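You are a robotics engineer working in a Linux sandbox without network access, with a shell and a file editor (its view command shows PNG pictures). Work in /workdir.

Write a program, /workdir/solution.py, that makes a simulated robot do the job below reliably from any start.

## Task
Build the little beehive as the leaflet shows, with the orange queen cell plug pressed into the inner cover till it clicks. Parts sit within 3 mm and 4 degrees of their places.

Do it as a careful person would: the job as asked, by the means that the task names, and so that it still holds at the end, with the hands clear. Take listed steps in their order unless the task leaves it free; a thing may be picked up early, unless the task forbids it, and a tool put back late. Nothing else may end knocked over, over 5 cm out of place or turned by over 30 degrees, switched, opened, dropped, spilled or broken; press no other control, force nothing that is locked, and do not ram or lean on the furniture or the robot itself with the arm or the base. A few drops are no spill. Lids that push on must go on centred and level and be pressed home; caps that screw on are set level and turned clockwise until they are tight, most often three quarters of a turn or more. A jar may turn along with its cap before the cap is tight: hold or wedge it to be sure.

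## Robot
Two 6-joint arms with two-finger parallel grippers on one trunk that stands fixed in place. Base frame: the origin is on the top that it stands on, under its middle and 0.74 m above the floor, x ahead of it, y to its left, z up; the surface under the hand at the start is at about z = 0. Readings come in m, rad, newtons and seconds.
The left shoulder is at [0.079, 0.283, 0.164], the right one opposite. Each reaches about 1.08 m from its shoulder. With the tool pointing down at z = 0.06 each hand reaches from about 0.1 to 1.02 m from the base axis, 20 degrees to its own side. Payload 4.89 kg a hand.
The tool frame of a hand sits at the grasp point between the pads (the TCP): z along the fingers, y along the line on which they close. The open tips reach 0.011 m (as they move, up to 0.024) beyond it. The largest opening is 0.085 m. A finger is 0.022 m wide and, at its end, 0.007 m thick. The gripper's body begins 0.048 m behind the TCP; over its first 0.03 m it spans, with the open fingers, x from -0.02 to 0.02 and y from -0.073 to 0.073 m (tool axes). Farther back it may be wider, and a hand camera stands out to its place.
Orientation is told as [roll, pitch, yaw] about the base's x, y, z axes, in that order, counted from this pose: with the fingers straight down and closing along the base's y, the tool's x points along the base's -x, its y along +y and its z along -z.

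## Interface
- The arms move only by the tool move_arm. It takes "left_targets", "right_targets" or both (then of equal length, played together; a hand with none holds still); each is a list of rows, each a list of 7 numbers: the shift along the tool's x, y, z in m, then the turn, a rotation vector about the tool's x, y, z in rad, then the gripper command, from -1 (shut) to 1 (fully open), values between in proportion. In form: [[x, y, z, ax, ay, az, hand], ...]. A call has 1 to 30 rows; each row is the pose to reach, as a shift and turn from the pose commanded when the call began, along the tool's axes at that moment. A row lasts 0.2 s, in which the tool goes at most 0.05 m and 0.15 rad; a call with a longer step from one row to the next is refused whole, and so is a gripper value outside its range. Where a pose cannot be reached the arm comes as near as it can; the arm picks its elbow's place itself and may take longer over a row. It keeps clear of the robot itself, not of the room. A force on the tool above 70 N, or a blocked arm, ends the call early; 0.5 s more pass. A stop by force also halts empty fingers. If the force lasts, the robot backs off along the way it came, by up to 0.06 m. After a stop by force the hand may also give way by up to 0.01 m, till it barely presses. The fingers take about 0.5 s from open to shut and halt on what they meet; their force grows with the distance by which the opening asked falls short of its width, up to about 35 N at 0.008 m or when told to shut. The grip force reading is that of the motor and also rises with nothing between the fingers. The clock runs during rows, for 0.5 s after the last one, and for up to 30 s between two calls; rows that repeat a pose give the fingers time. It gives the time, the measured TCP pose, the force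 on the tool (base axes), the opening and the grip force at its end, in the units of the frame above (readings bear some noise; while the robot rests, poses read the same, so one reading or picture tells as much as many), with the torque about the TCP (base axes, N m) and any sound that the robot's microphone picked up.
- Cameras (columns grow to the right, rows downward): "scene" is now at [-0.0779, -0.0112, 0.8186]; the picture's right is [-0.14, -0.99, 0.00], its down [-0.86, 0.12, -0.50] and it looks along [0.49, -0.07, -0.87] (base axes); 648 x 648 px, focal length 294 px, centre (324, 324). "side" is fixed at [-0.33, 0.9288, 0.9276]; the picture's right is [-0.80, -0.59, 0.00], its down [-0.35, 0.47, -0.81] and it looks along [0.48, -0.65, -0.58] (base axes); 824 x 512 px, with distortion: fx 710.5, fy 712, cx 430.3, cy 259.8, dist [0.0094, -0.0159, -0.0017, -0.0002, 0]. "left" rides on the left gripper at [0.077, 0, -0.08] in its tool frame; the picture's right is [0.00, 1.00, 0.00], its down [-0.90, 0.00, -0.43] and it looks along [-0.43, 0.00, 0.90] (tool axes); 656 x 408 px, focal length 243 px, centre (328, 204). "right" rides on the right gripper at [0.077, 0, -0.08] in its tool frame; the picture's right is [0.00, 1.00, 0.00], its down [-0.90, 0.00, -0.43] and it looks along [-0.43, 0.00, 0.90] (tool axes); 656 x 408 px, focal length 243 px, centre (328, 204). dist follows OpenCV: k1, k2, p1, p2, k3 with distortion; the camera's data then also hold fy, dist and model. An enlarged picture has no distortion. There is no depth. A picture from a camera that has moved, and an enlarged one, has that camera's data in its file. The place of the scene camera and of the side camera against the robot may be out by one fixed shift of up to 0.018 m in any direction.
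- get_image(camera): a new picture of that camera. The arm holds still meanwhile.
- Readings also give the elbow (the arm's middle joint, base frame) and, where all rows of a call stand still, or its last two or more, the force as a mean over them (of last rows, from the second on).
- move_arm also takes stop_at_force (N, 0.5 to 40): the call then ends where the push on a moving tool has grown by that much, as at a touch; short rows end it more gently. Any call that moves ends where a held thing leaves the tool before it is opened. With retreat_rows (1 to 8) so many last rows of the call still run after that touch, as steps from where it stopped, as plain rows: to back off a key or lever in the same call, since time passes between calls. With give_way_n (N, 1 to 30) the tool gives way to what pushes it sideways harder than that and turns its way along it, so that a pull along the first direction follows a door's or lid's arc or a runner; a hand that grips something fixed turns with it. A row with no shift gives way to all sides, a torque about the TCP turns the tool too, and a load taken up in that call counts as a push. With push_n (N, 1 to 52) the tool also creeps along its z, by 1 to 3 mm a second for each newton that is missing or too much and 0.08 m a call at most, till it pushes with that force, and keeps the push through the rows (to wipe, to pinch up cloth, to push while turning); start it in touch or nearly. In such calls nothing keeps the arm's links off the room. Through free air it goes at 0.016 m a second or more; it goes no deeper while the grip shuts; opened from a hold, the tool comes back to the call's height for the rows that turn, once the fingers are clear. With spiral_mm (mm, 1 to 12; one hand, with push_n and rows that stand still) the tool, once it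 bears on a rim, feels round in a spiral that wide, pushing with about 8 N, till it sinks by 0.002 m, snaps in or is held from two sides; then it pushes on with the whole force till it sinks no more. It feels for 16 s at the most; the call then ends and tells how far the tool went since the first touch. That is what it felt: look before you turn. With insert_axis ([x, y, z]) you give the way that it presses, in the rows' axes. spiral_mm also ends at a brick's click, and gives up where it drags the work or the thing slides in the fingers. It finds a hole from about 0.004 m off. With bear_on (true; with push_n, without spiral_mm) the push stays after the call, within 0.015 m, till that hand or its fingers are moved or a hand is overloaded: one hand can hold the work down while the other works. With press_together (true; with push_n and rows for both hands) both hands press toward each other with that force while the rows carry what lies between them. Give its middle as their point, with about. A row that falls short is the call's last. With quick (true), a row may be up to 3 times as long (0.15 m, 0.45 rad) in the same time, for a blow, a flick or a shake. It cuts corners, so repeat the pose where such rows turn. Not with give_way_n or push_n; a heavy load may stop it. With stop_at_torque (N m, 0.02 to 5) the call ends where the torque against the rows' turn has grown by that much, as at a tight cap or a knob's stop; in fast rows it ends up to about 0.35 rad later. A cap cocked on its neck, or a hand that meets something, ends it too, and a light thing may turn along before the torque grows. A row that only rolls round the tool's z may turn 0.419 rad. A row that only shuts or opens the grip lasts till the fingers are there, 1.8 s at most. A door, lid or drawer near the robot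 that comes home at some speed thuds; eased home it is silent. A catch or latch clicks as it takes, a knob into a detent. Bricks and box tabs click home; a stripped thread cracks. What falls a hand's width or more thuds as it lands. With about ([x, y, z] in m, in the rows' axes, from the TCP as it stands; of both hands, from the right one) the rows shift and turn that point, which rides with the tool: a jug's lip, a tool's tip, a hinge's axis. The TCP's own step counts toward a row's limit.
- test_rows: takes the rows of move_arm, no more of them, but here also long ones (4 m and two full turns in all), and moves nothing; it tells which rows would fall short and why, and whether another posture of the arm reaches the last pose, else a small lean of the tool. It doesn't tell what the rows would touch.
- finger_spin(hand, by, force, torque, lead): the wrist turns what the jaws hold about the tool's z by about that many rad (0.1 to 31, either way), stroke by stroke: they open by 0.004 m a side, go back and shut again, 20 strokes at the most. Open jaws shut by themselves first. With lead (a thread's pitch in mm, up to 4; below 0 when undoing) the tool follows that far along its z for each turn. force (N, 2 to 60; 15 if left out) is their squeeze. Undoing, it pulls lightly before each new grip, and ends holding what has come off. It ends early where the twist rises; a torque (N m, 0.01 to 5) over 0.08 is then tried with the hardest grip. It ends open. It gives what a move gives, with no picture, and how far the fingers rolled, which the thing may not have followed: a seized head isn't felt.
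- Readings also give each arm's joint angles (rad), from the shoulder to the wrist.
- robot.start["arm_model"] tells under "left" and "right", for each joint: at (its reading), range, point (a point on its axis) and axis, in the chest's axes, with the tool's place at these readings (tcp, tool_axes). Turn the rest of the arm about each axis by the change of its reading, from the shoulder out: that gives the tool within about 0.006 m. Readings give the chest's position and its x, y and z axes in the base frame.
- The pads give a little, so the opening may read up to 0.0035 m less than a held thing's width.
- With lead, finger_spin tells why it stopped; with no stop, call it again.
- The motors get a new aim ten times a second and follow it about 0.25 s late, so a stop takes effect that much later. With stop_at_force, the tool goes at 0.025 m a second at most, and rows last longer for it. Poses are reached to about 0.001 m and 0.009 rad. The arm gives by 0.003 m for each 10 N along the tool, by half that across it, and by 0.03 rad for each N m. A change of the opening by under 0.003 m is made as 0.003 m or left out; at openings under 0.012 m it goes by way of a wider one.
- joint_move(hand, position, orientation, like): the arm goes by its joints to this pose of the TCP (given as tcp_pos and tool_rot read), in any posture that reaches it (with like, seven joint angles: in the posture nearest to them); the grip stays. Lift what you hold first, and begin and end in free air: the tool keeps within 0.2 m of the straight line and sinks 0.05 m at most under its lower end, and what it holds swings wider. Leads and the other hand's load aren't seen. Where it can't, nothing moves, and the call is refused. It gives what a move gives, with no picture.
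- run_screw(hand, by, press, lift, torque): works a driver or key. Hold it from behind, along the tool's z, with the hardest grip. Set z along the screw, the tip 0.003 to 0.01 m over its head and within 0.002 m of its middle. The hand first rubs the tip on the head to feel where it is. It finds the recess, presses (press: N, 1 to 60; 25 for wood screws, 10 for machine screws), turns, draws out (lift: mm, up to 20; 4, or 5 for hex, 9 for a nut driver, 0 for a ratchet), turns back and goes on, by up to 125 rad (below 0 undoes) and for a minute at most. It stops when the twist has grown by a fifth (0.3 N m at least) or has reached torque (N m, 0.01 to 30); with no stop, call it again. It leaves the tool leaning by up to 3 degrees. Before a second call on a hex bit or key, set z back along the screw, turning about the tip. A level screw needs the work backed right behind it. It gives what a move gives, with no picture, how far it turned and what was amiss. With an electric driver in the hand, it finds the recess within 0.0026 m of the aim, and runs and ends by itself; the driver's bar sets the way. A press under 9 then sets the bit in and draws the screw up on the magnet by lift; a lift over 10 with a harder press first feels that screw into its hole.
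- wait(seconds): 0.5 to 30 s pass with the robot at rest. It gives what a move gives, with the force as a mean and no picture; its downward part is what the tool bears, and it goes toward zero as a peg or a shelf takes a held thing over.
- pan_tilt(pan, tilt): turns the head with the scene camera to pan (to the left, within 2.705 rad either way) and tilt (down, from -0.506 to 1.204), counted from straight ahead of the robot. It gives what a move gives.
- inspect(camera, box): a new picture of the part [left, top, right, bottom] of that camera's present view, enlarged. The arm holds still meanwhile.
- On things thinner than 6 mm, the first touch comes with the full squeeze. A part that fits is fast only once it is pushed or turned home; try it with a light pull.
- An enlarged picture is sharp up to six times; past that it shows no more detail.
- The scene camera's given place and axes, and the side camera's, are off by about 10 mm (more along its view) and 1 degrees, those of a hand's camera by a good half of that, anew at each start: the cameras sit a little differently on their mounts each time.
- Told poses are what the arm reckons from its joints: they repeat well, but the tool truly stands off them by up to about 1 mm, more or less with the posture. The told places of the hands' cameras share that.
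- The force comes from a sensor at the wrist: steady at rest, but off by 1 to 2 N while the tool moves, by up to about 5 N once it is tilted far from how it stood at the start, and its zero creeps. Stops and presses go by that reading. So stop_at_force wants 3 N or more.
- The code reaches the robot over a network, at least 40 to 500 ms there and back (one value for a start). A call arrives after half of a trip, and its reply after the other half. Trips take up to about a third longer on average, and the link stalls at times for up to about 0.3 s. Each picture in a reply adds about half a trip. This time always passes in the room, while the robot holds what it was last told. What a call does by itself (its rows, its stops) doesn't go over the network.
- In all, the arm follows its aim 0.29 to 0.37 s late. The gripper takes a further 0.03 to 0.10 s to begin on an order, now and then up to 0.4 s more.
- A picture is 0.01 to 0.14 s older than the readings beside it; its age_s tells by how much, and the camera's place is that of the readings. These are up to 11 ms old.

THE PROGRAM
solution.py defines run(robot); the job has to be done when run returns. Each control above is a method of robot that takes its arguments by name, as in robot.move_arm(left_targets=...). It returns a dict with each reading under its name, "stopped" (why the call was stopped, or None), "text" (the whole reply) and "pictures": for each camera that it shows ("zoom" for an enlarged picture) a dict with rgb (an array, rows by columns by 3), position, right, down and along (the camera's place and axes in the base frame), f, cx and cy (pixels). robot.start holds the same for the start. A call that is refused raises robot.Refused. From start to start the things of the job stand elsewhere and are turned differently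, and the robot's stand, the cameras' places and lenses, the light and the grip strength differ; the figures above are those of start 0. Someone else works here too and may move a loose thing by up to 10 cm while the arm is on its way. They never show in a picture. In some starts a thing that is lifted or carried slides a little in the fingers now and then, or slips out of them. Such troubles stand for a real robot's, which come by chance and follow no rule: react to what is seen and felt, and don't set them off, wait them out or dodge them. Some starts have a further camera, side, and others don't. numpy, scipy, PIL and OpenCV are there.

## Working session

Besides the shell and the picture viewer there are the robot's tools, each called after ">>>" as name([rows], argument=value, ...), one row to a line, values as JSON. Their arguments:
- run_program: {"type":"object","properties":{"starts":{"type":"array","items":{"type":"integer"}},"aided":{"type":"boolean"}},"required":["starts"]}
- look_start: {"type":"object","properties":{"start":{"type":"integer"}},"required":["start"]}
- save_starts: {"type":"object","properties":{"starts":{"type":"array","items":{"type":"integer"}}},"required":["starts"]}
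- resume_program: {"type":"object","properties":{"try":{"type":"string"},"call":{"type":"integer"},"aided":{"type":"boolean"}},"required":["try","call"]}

Start 0 reads:
time_s: 0.0
left_tcp_pos: [0.5381, 0.3516, 0.3579]
left_tool_rot: [0.0, 0.0, 0.0]
left_contact_force: [0.0, 0.0, 0.0]
left_ft_torque: [0.0, 0.0, 0.0]
left_width: 0.085
left_finger_force: 0.0
left_joint angles: [-0.14, -0.065, 0.0, 1.606, 1.539, 1.571, -0.14]
left_elbow: [0.0341, 0.409, 0.5879]
right_tcp_pos: [0.5455, -0.1296, 0.3148]
right_tool_rot: [0.0, 0.0, 0.002]
right_contact_force: [0.0, 0.0, 0.0]
right_ft_torque: [0.0, 0.0, 0.0]
right_width: 0.085
right_finger_force: 0.0
right_joint angles: [0.3, 0.138, 0.0, 1.504, 1.642, 1.571, 0.298]
right_elbow: [0.114, -0.396, 0.5849]
chest position: [-0.0001, 0.0002, 0.1642]
chest axes: [[1.0, 0.0, 0.0], [0.0, 1.0, 0.0], [0.0, 0.0, 1.0]]
head pan, tilt: [-0.136, 1.051]
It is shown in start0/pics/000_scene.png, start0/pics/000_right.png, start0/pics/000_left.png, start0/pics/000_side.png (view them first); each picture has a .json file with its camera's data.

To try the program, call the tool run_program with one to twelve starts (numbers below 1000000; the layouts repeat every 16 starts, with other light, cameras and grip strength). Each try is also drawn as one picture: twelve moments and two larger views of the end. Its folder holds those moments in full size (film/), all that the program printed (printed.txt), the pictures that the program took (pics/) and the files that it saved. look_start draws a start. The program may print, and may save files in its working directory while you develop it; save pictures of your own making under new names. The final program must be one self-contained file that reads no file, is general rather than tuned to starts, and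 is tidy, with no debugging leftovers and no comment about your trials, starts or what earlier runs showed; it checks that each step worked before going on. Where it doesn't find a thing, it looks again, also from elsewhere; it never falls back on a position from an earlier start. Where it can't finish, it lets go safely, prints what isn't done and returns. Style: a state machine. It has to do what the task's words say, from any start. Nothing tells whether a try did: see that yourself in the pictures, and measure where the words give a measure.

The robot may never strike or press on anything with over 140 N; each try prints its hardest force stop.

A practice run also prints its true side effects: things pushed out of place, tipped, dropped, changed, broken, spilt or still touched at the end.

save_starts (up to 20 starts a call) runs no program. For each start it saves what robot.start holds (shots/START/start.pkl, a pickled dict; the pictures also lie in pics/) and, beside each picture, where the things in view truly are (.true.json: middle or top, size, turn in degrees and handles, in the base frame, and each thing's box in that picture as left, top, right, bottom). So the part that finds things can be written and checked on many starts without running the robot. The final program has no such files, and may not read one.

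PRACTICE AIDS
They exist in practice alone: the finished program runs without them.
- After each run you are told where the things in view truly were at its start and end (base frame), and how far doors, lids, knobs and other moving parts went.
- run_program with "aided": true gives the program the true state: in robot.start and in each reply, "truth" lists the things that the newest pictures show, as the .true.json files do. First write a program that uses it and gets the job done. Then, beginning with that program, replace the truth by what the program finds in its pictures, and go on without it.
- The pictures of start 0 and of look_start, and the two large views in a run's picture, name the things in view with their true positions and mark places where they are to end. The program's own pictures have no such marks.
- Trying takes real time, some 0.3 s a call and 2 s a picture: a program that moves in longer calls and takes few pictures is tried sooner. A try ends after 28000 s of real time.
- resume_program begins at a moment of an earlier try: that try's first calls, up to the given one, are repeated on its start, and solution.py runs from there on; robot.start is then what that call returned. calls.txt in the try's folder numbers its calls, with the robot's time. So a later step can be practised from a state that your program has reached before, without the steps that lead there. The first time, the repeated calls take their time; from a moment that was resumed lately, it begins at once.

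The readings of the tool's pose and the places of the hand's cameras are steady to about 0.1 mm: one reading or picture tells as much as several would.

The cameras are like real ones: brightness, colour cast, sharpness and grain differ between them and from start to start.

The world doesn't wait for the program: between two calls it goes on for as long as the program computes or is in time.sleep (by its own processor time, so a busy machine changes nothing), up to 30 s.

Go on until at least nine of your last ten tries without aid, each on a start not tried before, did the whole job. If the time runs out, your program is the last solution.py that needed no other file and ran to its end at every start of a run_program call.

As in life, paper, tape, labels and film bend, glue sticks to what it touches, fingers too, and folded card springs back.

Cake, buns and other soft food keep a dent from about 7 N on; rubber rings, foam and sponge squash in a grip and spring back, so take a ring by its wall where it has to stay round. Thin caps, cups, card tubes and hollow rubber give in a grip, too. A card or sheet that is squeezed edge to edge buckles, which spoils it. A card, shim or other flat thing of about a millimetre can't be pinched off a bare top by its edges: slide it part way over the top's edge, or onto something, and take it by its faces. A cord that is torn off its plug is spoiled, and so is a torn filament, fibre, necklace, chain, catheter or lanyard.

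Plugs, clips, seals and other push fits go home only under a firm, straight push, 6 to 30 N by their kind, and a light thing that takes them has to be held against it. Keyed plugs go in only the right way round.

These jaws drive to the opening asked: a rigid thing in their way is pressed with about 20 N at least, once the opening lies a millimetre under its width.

```bash
cd /workdir; ls -laR . | head -50; cat start0/pics/*.json; nproc; free -g; python3 -V; pip list 2>/dev/null
```

```text
.:
total 16
drwxr-xr-x  4 agent agent 4096 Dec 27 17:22 .
drwxr-xr-x 22 root  root  4096 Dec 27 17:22 ..
drwxr-xr-x  2 agent agent 4096 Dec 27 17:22 pics
drwxr-xr-x  3 agent agent 4096 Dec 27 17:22 start0

./pics:
total 8
drwxr-xr-x 2 agent agent 4096 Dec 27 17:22 .
drwxr-xr-x 4 agent agent 4096 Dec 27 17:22 ..

./start0:
total 12
drwxr-xr-x 3 agent agent 4096 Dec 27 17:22 .
drwxr-xr-x 4 agent agent 4096 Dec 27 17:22 ..
drwxr-xr-x 2 agent agent 4096 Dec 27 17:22 pics

./start0/pics:
total 1988
drwxr-xr-x 2 agent agent   4096 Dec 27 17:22 .
drwxr-xr-x 3 agent agent   4096 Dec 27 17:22 ..
-rw-r--r-- 1 agent agent    197 Jan  1  1970 000_left.json
-rw-r--r-- 1 agent agent 368985 Jan  1  1970 000_left.png
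-rw-r--r-- 1 agent agent    196 Jan  1  1970 000_right.json
-rw-r--r-- 1 agent agent 394127 Jan  1  1970 000_right.png
-rw-r--r-- 1 agent agent    201 Jan  1  1970 000_scene.json
-rw-r--r-- 1 agent agent 565234 Jan  1  1970 000_scene.png
-rw-r--r-- 1 agent agent    278 Jan  1  1970 000_side.json
-rw-r--r-- 1 agent agent 672324 Jan  1  1970 000_side.png
{"position": [0.4606, 0.3506, 0.4385], "right": [-0.0002, 1.0, -0.0001], "down": [0.9025, 0.0001, 0.4308], "along": [0.4308, -0.0001, -0.9025], "f": 243.4, "cx": 328.0, "cy": 204.0, "age_s": 0.044}{"position": [0.4696, -0.1289, 0.3952], "right": [-0.0012, 1.0, 0.0003], "down": [0.9025, 0.0009, 0.4305], "along": [0.4305, 0.0008, -0.9025], "f": 243.4, "cx": 328.0, "cy": 204.0, "age_s": 0.026}{"position": [-0.0779, -0.0112, 0.8186], "right": [-0.1361, -0.9907, 0.0], "down": [-0.8596, 0.1181, -0.4971], "along": [0.4924, -0.0677, -0.8677], "f": 293.7, "cx": 324.0, "cy": 324.0, "age_s": 0.035}{"position": [-0.33, 0.9288, 0.9276], "right": [-0.8045, -0.5939, 0.0], "down": [-0.3465, 0.4694, -0.8121], "along": [0.4824, -0.6534, -0.5835], "f": 710.5, "cx": 430.3, "cy": 259.8, "fy": 712.0, "dist": [0.0094, -0.0159, -0.0017, -0.0002, 0], "model": "radial", "age_s": 0.016}2
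               total        used        free      shared  buff/cache   available
Mem:               3           0           3           0           0           3
Swap:              0           0           0
Python 3.13.15
```

View /workdir/start0/pics/000_scene.png

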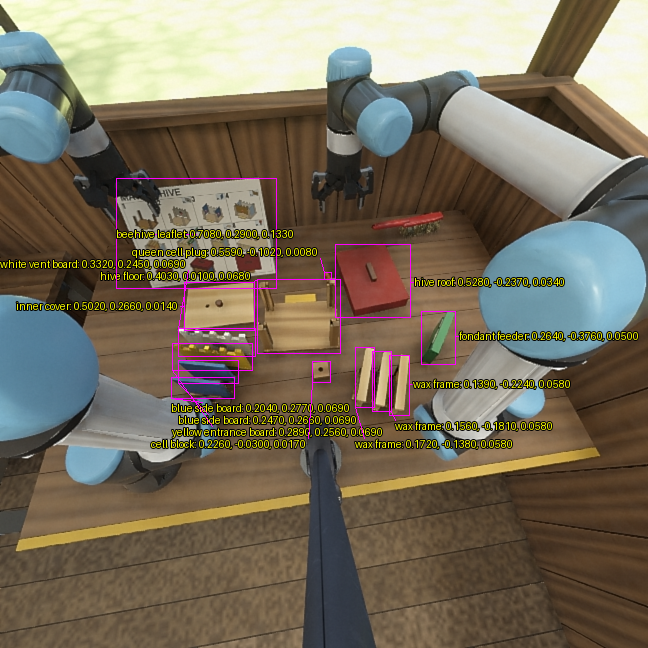

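View /workdir/start0/pics/000_right.png

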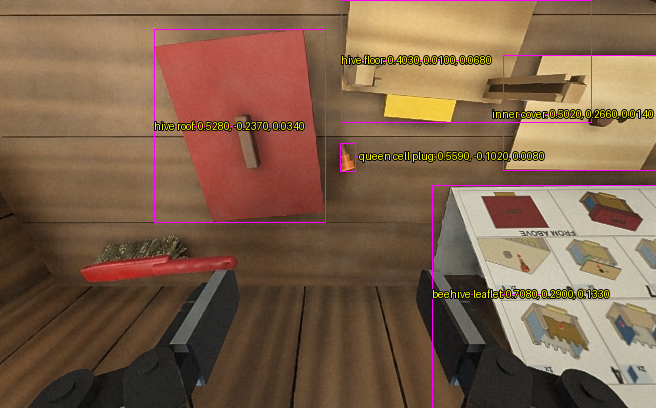

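View /workdir/start0/pics/000_left.png

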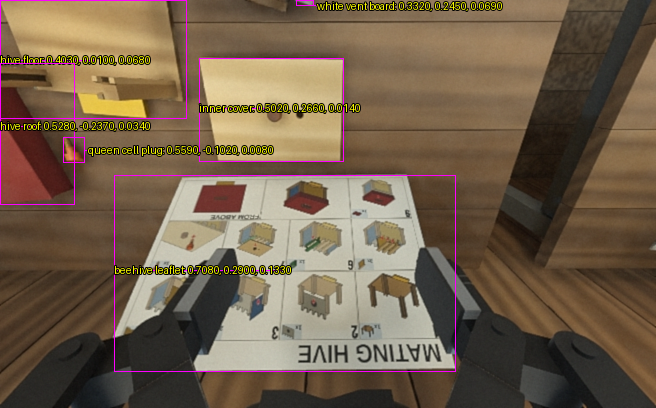

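View /workdir/start0/pics/000_side.png

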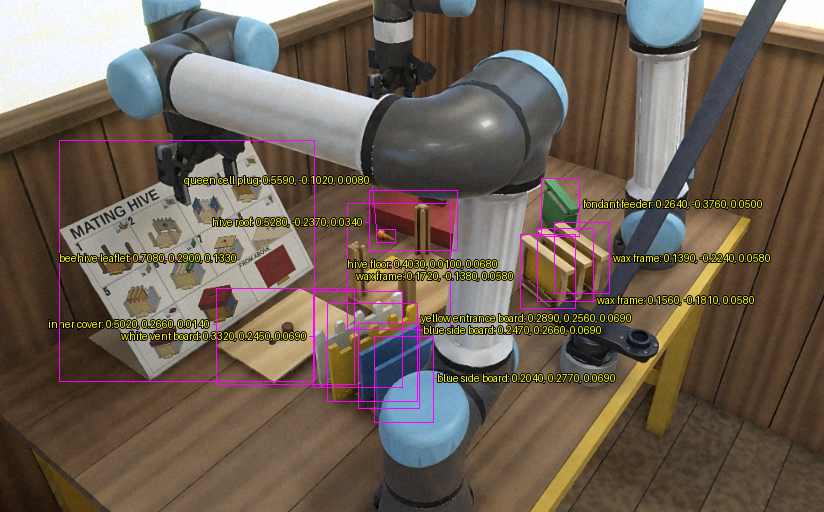

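>>> save_starts(starts=[0,1,2,3,4,5,6,7,8,9,10,11,12,13,14,15])

```text
shots/0: start.pkl, pics/000_scene.true.json, pics/000_right.true.json, pics/000_left.true.json, pics/000_side.true.json
shots/1: start.pkl, pics/000_scene.true.json, pics/000_right.true.json, pics/000_left.true.json, pics/000_side.true.json
shots/2: start.pkl, pics/000_scene.true.json, pics/000_right.true.json, pics/000_left.true.json, pics/000_side.true.json
shots/3: start.pkl, pics/000_scene.true.json, pics/000_right.true.json, pics/000_left.true.json, pics/000_side.true.json
shots/4: start.pkl, pics/000_scene.true.json, pics/000_right.true.json, pics/000_left.true.json, pics/000_side.true.json
shots/5: start.pkl, pics/000_scene.true.json, pics/000_right.true.json, pics/000_left.true.json, pics/000_side.true.json
shots/6: start.pkl, pics/000_scene.true.json, pics/000_right.true.json, pics/000_left.true.json, pics/000_side.true.json
shots/7: start.pkl, pics/000_scene.true.json, pics/000_right.true.json, pics/000_left.true.json, pics/000_side.true.json
shots/8: start.pkl, pics/000_scene.true.json, pics/000_right.true.json, pics/000_left.true.json, pics/000_side.true.json
shots/9: start.pkl, pics/000_scene.true.json, pics/000_right.true.json, pics/000_left.true.json, pics/000_side.true.json
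shots/10: start.pkl, pics/000_scene.true.json, pics/000_right.true.json, pics/000_left.true.json, pics/000_side.true.json
shots/11: start.pkl, pics/000_scene.true.json, pics/000_right.true.json, pics/000_left.true.json, pics/000_side.true.json
shots/12: start.pkl, pics/000_scene.true.json, pics/000_right.true.json, pics/000_left.true.json, pics/000_side.true.json
shots/13: start.pkl, pics/000_scene.true.json, pics/000_right.true.json, pics/000_left.true.json, pics/000_side.true.json
shots/14: start.pkl, pics/000_scene.true.json, pics/000_right.true.json, pics/000_left.true.json, pics/000_side.true.json
shots/15: start.pkl, pics/000_scene.true.json, pics/000_right.true.json, pics/000_left.true.json, pics/000_side.true.json
```

```bash
cd /workdir; cat > solution.py <<'EOF'
import numpy as np
from PIL import Image
def run(robot):
    s=robot.start
    print({k:(v if k not in('pictures',) else list(v)) for k,v in s.items()})
    r=robot.inspect(camera='side',box=[50,130,330,390])
    print(r['text'])
    r=robot.inspect(camera='left',box=[110,170,460,380])
    r=robot.inspect(camera='scene',box=[110,170,280,300])
    r=robot.inspect(camera='scene',box=[240,260,360,390])
    r=robot.inspect(camera='scene',box=[160,270,280,410])
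    r=robot.inspect(camera='scene',box=[340,300,470,430])
    print(r)
EOF
```

```text
(no output)
```

>>> run_program(starts=[0], aided=true)

```text
start 0: the program ran to its end; ended at 5 s after 6 calls; force stops 0; side effects: none; picture: runs/002_start0/film.png
truly, at the start (base frame, m): hive floor middle [0.403, 0.01, 0.068], turned 85.0 degrees; blue side board middle [0.204, 0.277, 0.069], turned -104.0 degrees; blue side board middle [0.247, 0.266, 0.069], turned -104.0 degrees; yellow entrance board middle [0.289, 0.256, 0.069], turned -104.0 degrees; white vent board middle [0.332, 0.245, 0.069], turned -104.0 degrees; wax frame middle [0.172, -0.138, 0.058], turned -111.0 degrees; wax frame middle [0.156, -0.181, 0.058], turned -111.0 degrees; wax frame middle [0.139, -0.224, 0.058], turned -111.0 degrees; fondant feeder middle [0.264, -0.376, 0.05], turned -128.0 degrees; inner cover middle [0.502, 0.266, 0.014], turned -91.0 degrees; hive roof middle [0.528, -0.237, 0.034], turned -174.0 degrees; queen cell plug middle [0.559, -0.102, 0.008], turned -126.0 degrees; beehive leaflet middle [0.708, 0.29, 0.133], turned -89.0 degrees; cell block middle [0.226, -0.03, 0.017], turned -90.0 degrees
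truly, at the end (base frame, m): hive floor middle [0.403, 0.01, 0.068], turned 85.0 degrees; blue side board middle [0.204, 0.277, 0.069], turned -104.0 degrees; blue side board middle [0.247, 0.266, 0.069], turned -104.0 degrees; yellow entrance board middle [0.289, 0.256, 0.069], turned -104.0 degrees; white vent board middle [0.332, 0.245, 0.069], turned -104.0 degrees; wax frame middle [0.172, -0.138, 0.058], turned -111.0 degrees; wax frame middle [0.156, -0.181, 0.058], turned -111.0 degrees; wax frame middle [0.139, -0.224, 0.058], turned -111.0 degrees; fondant feeder middle [0.264, -0.376, 0.05], turned -128.0 degrees; inner cover middle [0.502, 0.266, 0.014], turned -91.0 degrees; hive roof middle [0.528, -0.237, 0.034], turned -174.0 degrees; queen cell plug middle [0.559, -0.102, 0.008], turned -126.0 degrees; beehive leaflet middle [0.708, 0.29, 0.133], turned -89.0 degrees; cell block middle [0.226, -0.03, 0.017], turned -90.0 degrees
111.0, 'tilt': 0, 'foot_top_z': [0.008, 0.108]}, {'name': 'wax frame', 'centre': [0.156, -0.181, 0.058], 'size': [0.022, 0.142, 0.1], 'yaw': -111.0, 'tilt': 0, 'foot_top_z': [0.008, 0.108]}, {'name': 'wax frame', 'centre': [0.139, -0.224, 0.058], 'size': [0.022, 0.142, 0.1], 'yaw': -111.0, 'tilt': 0, 'foot_top_z': [0.008, 0.108]}, {'name': 'fondant feeder', 'centre': [0.264, -0.376, 0.05], 'size': [0.03, 0.142, 0.1], 'yaw': -128.0, 'tilt': 0, 'foot_top_z': [0.0, 0.1]}, {'name': 'inner cover', 'centre': [0.502, 0.266, 0.014], 'size': [0.218, 0.158, 0.028], 'yaw': -91.0, 'tilt': 0, 'foot_top_z': [0.0, 0.028]}, {'name': 'hive roof', 'centre': [0.528, -0.237, 0.034], 'size': [0.242, 0.182, 0.068], 'yaw': -174.0, 'tilt': 0, 'foot_top_z': [0.0, 0.068]}, {'name': 'queen cell plug', 'centre': [0.559, -0.102, 0.008], 'size': [0.022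, 0.022, 0.042], 'yaw': -126.0, 'tilt': 76, 'foot_top_z': [-0.01, 0.026]}, {'name': 'beehive leaflet', 'centre': [0.708, 0.29, 0.133], 'size': [0.42, 0.193, 0.265], 'yaw': -89.0, 'tilt': 0, 'foot_top_z': [0.0, 0.265]}, {'name': 'cell block', 'centre': [0.226, -0.03, 0.017], 'size': [0.044, 0.044, 0.034], 'yaw': -90.0, 'tilt': 0, 'foot_top_z': [0.0, 0.034]}], 'pictures': {'zoom': {'position': array([-0.0779, -0.0112,  0.8186]), 'right': array([-0.1361, -0.9907,  0.    ]), 'down': array([-0.8596,  0.1181, -0.4971]), 'along': array([ 0.4924, -0.0677, -0.8677]), 'f': 1463.8, 'cx': -79.8, 'cy': 119.6, 'age_s': 0.02, 'rgb': array([[[138, 110,  81],
        [106,  82,  56],
        [101,  78,  55],
        ...,
        [129, 103,  78],
        [130, 104,  78],
        [129, 102,  78]],

       [[112,  86,  60],
        [104,  81,  55],
        [102,  79,  55],
        ...,
        [130, 104,  79],
        [130, 104,  79],
        [130, 104,  80]],

       [[104,  80,  56],
        [101,  78,  55],
        [101,  78,  55],
        ...,
        [130, 105,  79],
        [130, 105,  79],
        [132, 108,  82]],

       ...,

       [[ 27,  18,   9],
        [ 19,  11,   4],
        [ 23,  16,   8],
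        ...,
        [176, 176, 171],
        [176, 176, 171],
        [179, 179, 173]],

       [[ 19,  13,   8],
        [ 20,  14,   9],
        [ 27,  19,  12],
        ...,
        [181, 181, 176],
        [182, 183, 177],
        [185, 185, 179]],

       [[ 30,  25,  21],
        [ 40,  33,  27],
        [ 53,  43,  36],
        ...,
        [184, 185, 178],
        [185, 186, 180],
        [187, 188, 183]]], shape=(648, 648, 3), dtype=uint8)}}}
```

```bash
cd /workdir; ls -R runs shots/0 | head -80; head -c 9000 runs/002_start0/printed.txt; cat runs/002_start0/calls.txt; python3 -c "
import numpy,scipy,cv2,PIL;print(numpy.__version__,scipy.__version__,cv2.__version__,PIL.__version__)"; python3 -c "import matplotlib"; python3 -c "import mujoco"; which gcc g++ cc
```

```text
runs:
002_start0

runs/002_start0:
calls.txt
film
film.png
pics
printed.txt
solution.py

runs/002_start0/film:
00_0s.png
01_0s.png
02_0s.png
03_0s.png
04_0s.png
05_0s.png
06_5s.png
07_5s.png
08_5s.png
09_5s.png
10_5s.png
11_5s.png

runs/002_start0/pics:
000_left.json
000_left.png
000_right.json
000_right.png
000_scene.json
000_scene.png
000_side.json
000_side.png
001_zoom.json
001_zoom.png
002_zoom.json
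002_zoom.png
003_zoom.json
003_zoom.png
004_zoom.json
004_zoom.png
005_zoom.json
005_zoom.png
006_zoom.json
006_zoom.png

shots/0:
pics
start.pkl

shots/0/pics:
000_left.json
000_left.png
000_left.true.json
000_right.json
000_right.png
000_right.true.json
000_scene.json
000_scene.png
000_scene.true.json
000_side.json
000_side.png
000_side.true.json
{'stopped': None, 'text': 'time_s: 0.0\nleft_tcp_pos: [0.5381, 0.3516, 0.3579]\nleft_tool_rot: [0.0, 0.0, 0.0]\nleft_contact_force: [0.0, 0.0, 0.0]\nleft_ft_torque: [0.0, 0.0, 0.0]\nleft_width: 0.085\nleft_finger_force: 0.0\nleft_joint angles: [-0.14, -0.065, 0.0, 1.606, 1.539, 1.571, -0.14]\nleft_elbow: [0.0341, 0.409, 0.5879]\nright_tcp_pos: [0.5455, -0.1296, 0.3148]\nright_tool_rot: [0.0, 0.0, 0.002]\nright_contact_force: [0.0, 0.0, 0.0]\nright_ft_torque: [0.0, 0.0, 0.0]\nright_width: 0.085\nright_finger_force: 0.0\nright_joint angles: [0.3, 0.138, 0.0, 1.504, 1.642, 1.571, 0.298]\nright_elbow: [0.114, -0.396, 0.5849]\nchest position: [-0.0001, 0.0002, 0.1642]\nchest axes: [[1.0, 0.0, 0.0], [0.0, 1.0, 0.0], [0.0, 0.0, 1.0]]\nhead pan, tilt: [-0.136, 1.051]', 'time_s': 0.0, 'left_tcp_pos': [0.5381, 0.3516, 0.3579], 'left_tool_rot': [0.0, 0.0, 0.0], 'left_contact_force': [0.0, 0.0, 0.0], 'left_ft_torque': [0.0, 0.0, 0.0], 'left_width': 0.085, 'left_finger_force': 0.0, 'left_joint angles': [-0.14, -0.065, 0.0, 1.606, 1.539, 1.571, -0.14], 'left_elbow': [0.0341, 0.409, 0.5879], 'right_tcp_pos': [0.5455, -0.1296, 0.3148], 'right_tool_rot': [0.0, 0.0, 0.002], 'right_contact_force': [0.0, 0.0, 0.0], 'right_ft_torque': [0.0, 0.0, 0.0], 'right_width': 0.085, 'right_finger_force': 0.0, 'right_joint angles': [0.3, 0.138, 0.0, 1.504, 1.642, 1.571, 0.298], 'right_elbow': [0.114, -0.396, 0.5849], 'chest position': [-0.0001, 0.0002, 0.1642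], 'chest axes': [[1.0, 0.0, 0.0], [0.0, 1.0, 0.0], [0.0, 0.0, 1.0]], 'head pan, tilt': [-0.136, 1.051], 'truth': [{'name': 'hive floor', 'centre': [0.403, 0.01, 0.068], 'size': [0.23, 0.2, 0.136], 'yaw': 85.0, 'tilt': 0, 'foot_top_z': [0.0, 0.136]}, {'name': 'blue side board', 'centre': [0.204, 0.277, 0.069], 'size': [0.119, 0.008, 0.122], 'yaw': -104.0, 'tilt': 0, 'foot_top_z': [0.008, 0.13]}, {'name': 'blue side board', 'centre': [0.247, 0.266, 0.069], 'size': [0.119, 0.008, 0.122], 'yaw': -104.0, 'tilt': 0, 'foot_top_z': [0.008, 0.13]}, {'name': 'yellow entrance board', 'centre': [0.289, 0.256, 0.069], 'size': [0.18, 0.008, 0.122], 'yaw': -104.0, 'tilt': 0, 'foot_top_z': [0.008, 0.13]}, {'name': 'white vent board', 'centre': [0.332, 0.245, 0.069], 'size': [0.18, 0.008, 0.122], 'yaw': -104.0, 'tilt': 0, 'foot_top_z': [0.008, 0.13]}, {'name': 'wax frame', 'centre': [0.172, -0.138, 0.058], 'size': [0.022, 0.142, 0.1], 'yaw': -111.0, 'tilt': 0, 'foot_top_z': [0.008, 0.108]}, {'name': 'wax frame', 'centre': [0.156, -0.181, 0.058], 'size': [0.022, 0.142, 0.1], 'yaw': -111.0, 'tilt': 0, 'foot_top_z': [0.008, 0.108]}, {'name': 'wax frame', 'centre': [0.139, -0.224, 0.058], 'size': [0.022, 0.142, 0.1], 'yaw': -111.0, 'tilt': 0, 'foot_top_z': [0.008, 0.108]}, {'name': 'fondant feeder', 'centre': [0.264, -0.376, 0.05], 'size': [0.03, 0.142, 0.1], 'yaw': -128.0, 'tilt': 0, 'foot_top_z': [0.0, 0.1]}, {'name': 'inner cover', 'centre': [0.502, 0.266, 0.014], 'size': [0.218, 0.158, 0.028], 'yaw': -91.0, 'tilt': 0, 'foot_top_z': [0.0, 0.028]}, {'name': 'hive roof', 'centre': [0.528, -0.237, 0.034], 'size': [0.242, 0.182, 0.068], 'yaw': -174.0, 'tilt': 0, 'foot_top_z': [0.0, 0.068]}, {'name': 'queen cell plug', 'centre': [0.559, -0.102, 0.008], 'size': [0.022, 0.022, 0.042], 'yaw': -126.0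, 'tilt': 76, 'foot_top_z': [-0.01, 0.026]}, {'name': 'beehive leaflet', 'centre': [0.708, 0.29, 0.133], 'size': [0.42, 0.193, 0.265], 'yaw': -89.0, 'tilt': 0, 'foot_top_z': [0.0, 0.265]}, {'name': 'cell block', 'centre': [0.226, -0.03, 0.017], 'size': [0.044, 0.044, 0.034], 'yaw': -90.0, 'tilt': 0, 'foot_top_z': [0.0, 0.034]}], 'pictures': ['scene', 'right', 'left', 'side'], 'arm_model': {'left': {'at': [-0.1391, -0.06528, 0.0, 1.60588, 1.54008, 1.57062, -0.1391], 'range': [[-2.96706, 2.96706], [-1.65806, 1.95477], [0.0, 0.0], [0.03491, 2.86234], [-1.15192, 4.76475], [-2.96706, 2.96706], [-3.05433, 3.05433]], 'point': [[0.06, 0.42, 0.0], [0.0791, 0.2833, 0.0], [0.0791, 0.2833, 0.0], [0.0335, 0.4092, 0.4241], [0.4216, 0.4636, 0.4359], [0.4392, 0.3378, 0.4359], [0.5382, 0.3516, 0.3359]], 'axis': [[0.0, 0.0, -1.0], [-0.1387, 0.9903, 0.0], [0.0, 0.0, 0.0], [-0.1387, 0.9903, 0.0], [0.1387, -0.9903, 0.0], [0.9903, 0.1387, -0.0005], [0.0005, 0.0002, 1.0]], 'slides': [False, False, False, False, False, False, False], 'tcp': [0.5381, 0.3516, 0.1939], 'tool_axes': [[-1.0, 0.0, 0.0005], [0.0, 1.0, -0.0002], [-0.0005, -0.0002, -1.0]]}, 'right': {'at': [0.2995, 0.13858, 0.0, 1.50378, 1.64218, 1.57045, 0.29845], 'range': [[-2.96706, 2.96706], [-1.65806, 1.95477], [0.0, 0.0], [0.03491, 2.86234], [-1.15192, 4.76475], [-2.96706, 2.96706], [-3.05433, 3.05433]], 'point': [[0.06, -0.42, 0.0], [0.0193, -0.2881, 0.0], [0.0193, -0.2881, 0.0], [0.1141, -0.396, 0.421], [0.4876, -0.2806, 0.3929], [0.4502, -0.1593, 0.3929], [0.5457, -0.1297, 0.2929]], 'axis': [[0.0, 0.0, 1.0], [-0.2951, 0.9555, 0.0], [0.0, 0.0, 0.0], [-0.2951, 0.9555, 0.0], [0.2951, -0.9555, 0.0], [-0.9555, -0.2951, 0.0002], [-0.0003, 0.0003, -1.0]], 'slides': [False, False, False, False, False, False, False], 'tcp': [0.5457, -0.1297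, 0.1509], 'tool_axes': [[-1.0, -0.001, 0.0003], [-0.001, 1.0, 0.0003], [-0.0003, 0.0003, -1.0]]}}}
1.97 times; it has an f, cx and cy of its own
{'stopped': None, 'text': '4.98 times; it has an f, cx and cy of its own', '4.98 times; it has an f, cx and cy of its own': '', 'truth': [{'name': 'hive floor', 'centre': [0.403, 0.01, 0.068], 'size': [0.23, 0.2, 0.136], 'yaw': 85.0, 'tilt': 0, 'foot_top_z': [0.0, 0.136]}, {'name': 'blue side board', 'centre': [0.204, 0.277, 0.069], 'size': [0.119, 0.008, 0.122], 'yaw': -104.0, 'tilt': 0, 'foot_top_z': [0.008, 0.13]}, {'name': 'blue side board', 'centre': [0.247, 0.266, 0.069], 'size': [0.119, 0.008, 0.122], 'yaw': -104.0, 'tilt': 0, 'foot_top_z': [0.008, 0.13]}, {'name': 'yellow entrance board', 'centre': [0.289, 0.256, 0.069], 'size': [0.18, 0.008, 0.122], 'yaw': -104.0, 'tilt': 0, 'foot_top_z': [0.008, 0.13]}, {'name': 'white vent board', 'centre': [0.332, 0.245, 0.069], 'size': [0.18, 0.008, 0.122], 'yaw': -104.0, 'tilt': 0, 'foot_top_z': [0.008, 0.13]}, {'name': 'wax frame', 'centre': [0.172, -0.138, 0.058], 'size': [0.022, 0.142, 0.1], 'yaw': -111.0, 'tilt': 0, 'foot_top_z': [0.008, 0.108]}, {'name': 'wax frame', 'centre': [0.156, -0.181, 0.058], 'size': [0.022, 0.142, 0.1], 'yaw': -111.0, 'tilt': 0, 'foot_top_z': [0.008, 0.108]}, {'name': 'wax frame', 'centre': [0.139, -0.224, 0.058], 'size': [0.022, 0.142, 0.1], 'yaw': -111.0, 'tilt': 0, 'foot_top_z': [0.008, 0.108]}, {'name': 'fondant feeder', 'centre': [0.264, -0.376, 0.05], 'size': [0.03, 0.142, 0.1], 'yaw': -128.0, 'tilt': 0, 'foot_top_z': [0.0, 0.1]}, {'name': 'inner cover', 'centre': [0.502, 0.266, 0.014], 'size': [0.218, 0.158, 0.028], 'yaw': -91.0, 'tilt': 0, 'foot_top_z': [0.0, 0.028]}, {'name': 'hive roof', 'centre': [0.528, -0.237, 0.034], 'size': [0.242, 0.182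, 0.068], 'yaw': -174.0, 'tilt': 0, 'foot_top_z': [0.0, 0.068]}, {'name': 'queen cell plug', 'centre': [0.559, -0.102, 0.008], 'size': [0.022, 0.022, 0.042], 'yaw': -126.0, 'tilt': 76, 'foot_top_z': [-0.01, 0.026]}, {'name': 'beehive leaflet', 'centre': [0.708, 0.29, 0.133], 'size': [0.42, 0.193, 0.265], 'yaw': -89.0, 'tilt': 0, 'foot_top_z': [0.0, 0.265]}, {'name': 'cell block', 'centre': [0.226, -0.03, 0.017], 'size': [0.044, 0.044, 0.034], 'yaw': -90.0, 'tilt': 0, 'foot_top_z': [0.0, 0.034]}], 'pictures': {'zoom': {'position': array([-0.0779, -0.0112,  0.8186]), 'right': array([-0.1361, -0.9907,  0.    ]), 'down': array([-0.8596,  0.1181, -0.4971]), 'along': array([ 0.4924, -0.0677, -0.8677]), 'f': 1463.8, 'cx': -79.8, 'cy': 119.6, 'age_s': 0.02, 'rgb': array([[[138, 110,  81],
        [106,  82,  56],
        [101,  78,  55],
        ...,
        [129, 103,  78],
        [130, 104,  78],
        [129, 102,  78]],

       [[112,  86,  60],
        [104,  81,  55],
        [102,  79,  55],
        ...,
        [130, 104,  79],
        [130, 104,  79],
        [130, 104,  80]],

       [[104,  80,  56],
        [101,  78,  55],
        [101,  78,  55],
        ...,
        [130, 105,  79],
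        [130, 105,  79],
        [132, 108,  82]],

       ...,

       [[ 27,  18,   9],
        [ 19,  11,   4],
        [ 23,  16,   8],
        ...,
        [176, 176, 171],
        [176, 176, 171],
        [179, 179, 173]],

       [[ 19,  13,   8],
        [ 20,  14,   9],
        [ 27,  19,  12],
        ...,
        [181, 181, 176],
        [182, 183, 177],
        [185, 185, 179]],

       [[ 30,  25,  21],
        [ 40,  33,  27],
        [ 53,  43,  36],
        ...,
        [184, 185, 178],
        [185, 186, 180],
        [187, 188, 183]]], shape=(648, 648, 3), dtype=uint8)}}}
1 0.5 s inspect
2 1.3 s inspect
3 2.1 s inspect
4 2.9 s inspect
5 3.7 s inspect
6 4.6 s inspect
2.3.5 1.16.1 4.12.0 12.3.0Traceback (most recent call last):
  File "<string>", line 1, in <module>
    import matplotlib
ModuleNotFoundError: No module named 'matplotlib'
which: no gcc in (/usr/local/sbin:/usr/local/bin:/usr/sbin:/usr/bin:/sbin:/bin)
which: no g++ in (/usr/local/sbin:/usr/local/bin:/usr/sbin:/usr/bin:/sbin:/bin)
which: no cc in (/usr/local/sbin:/usr/local/bin:/usr/sbin:/usr/bin:/sbin:/bin)
```

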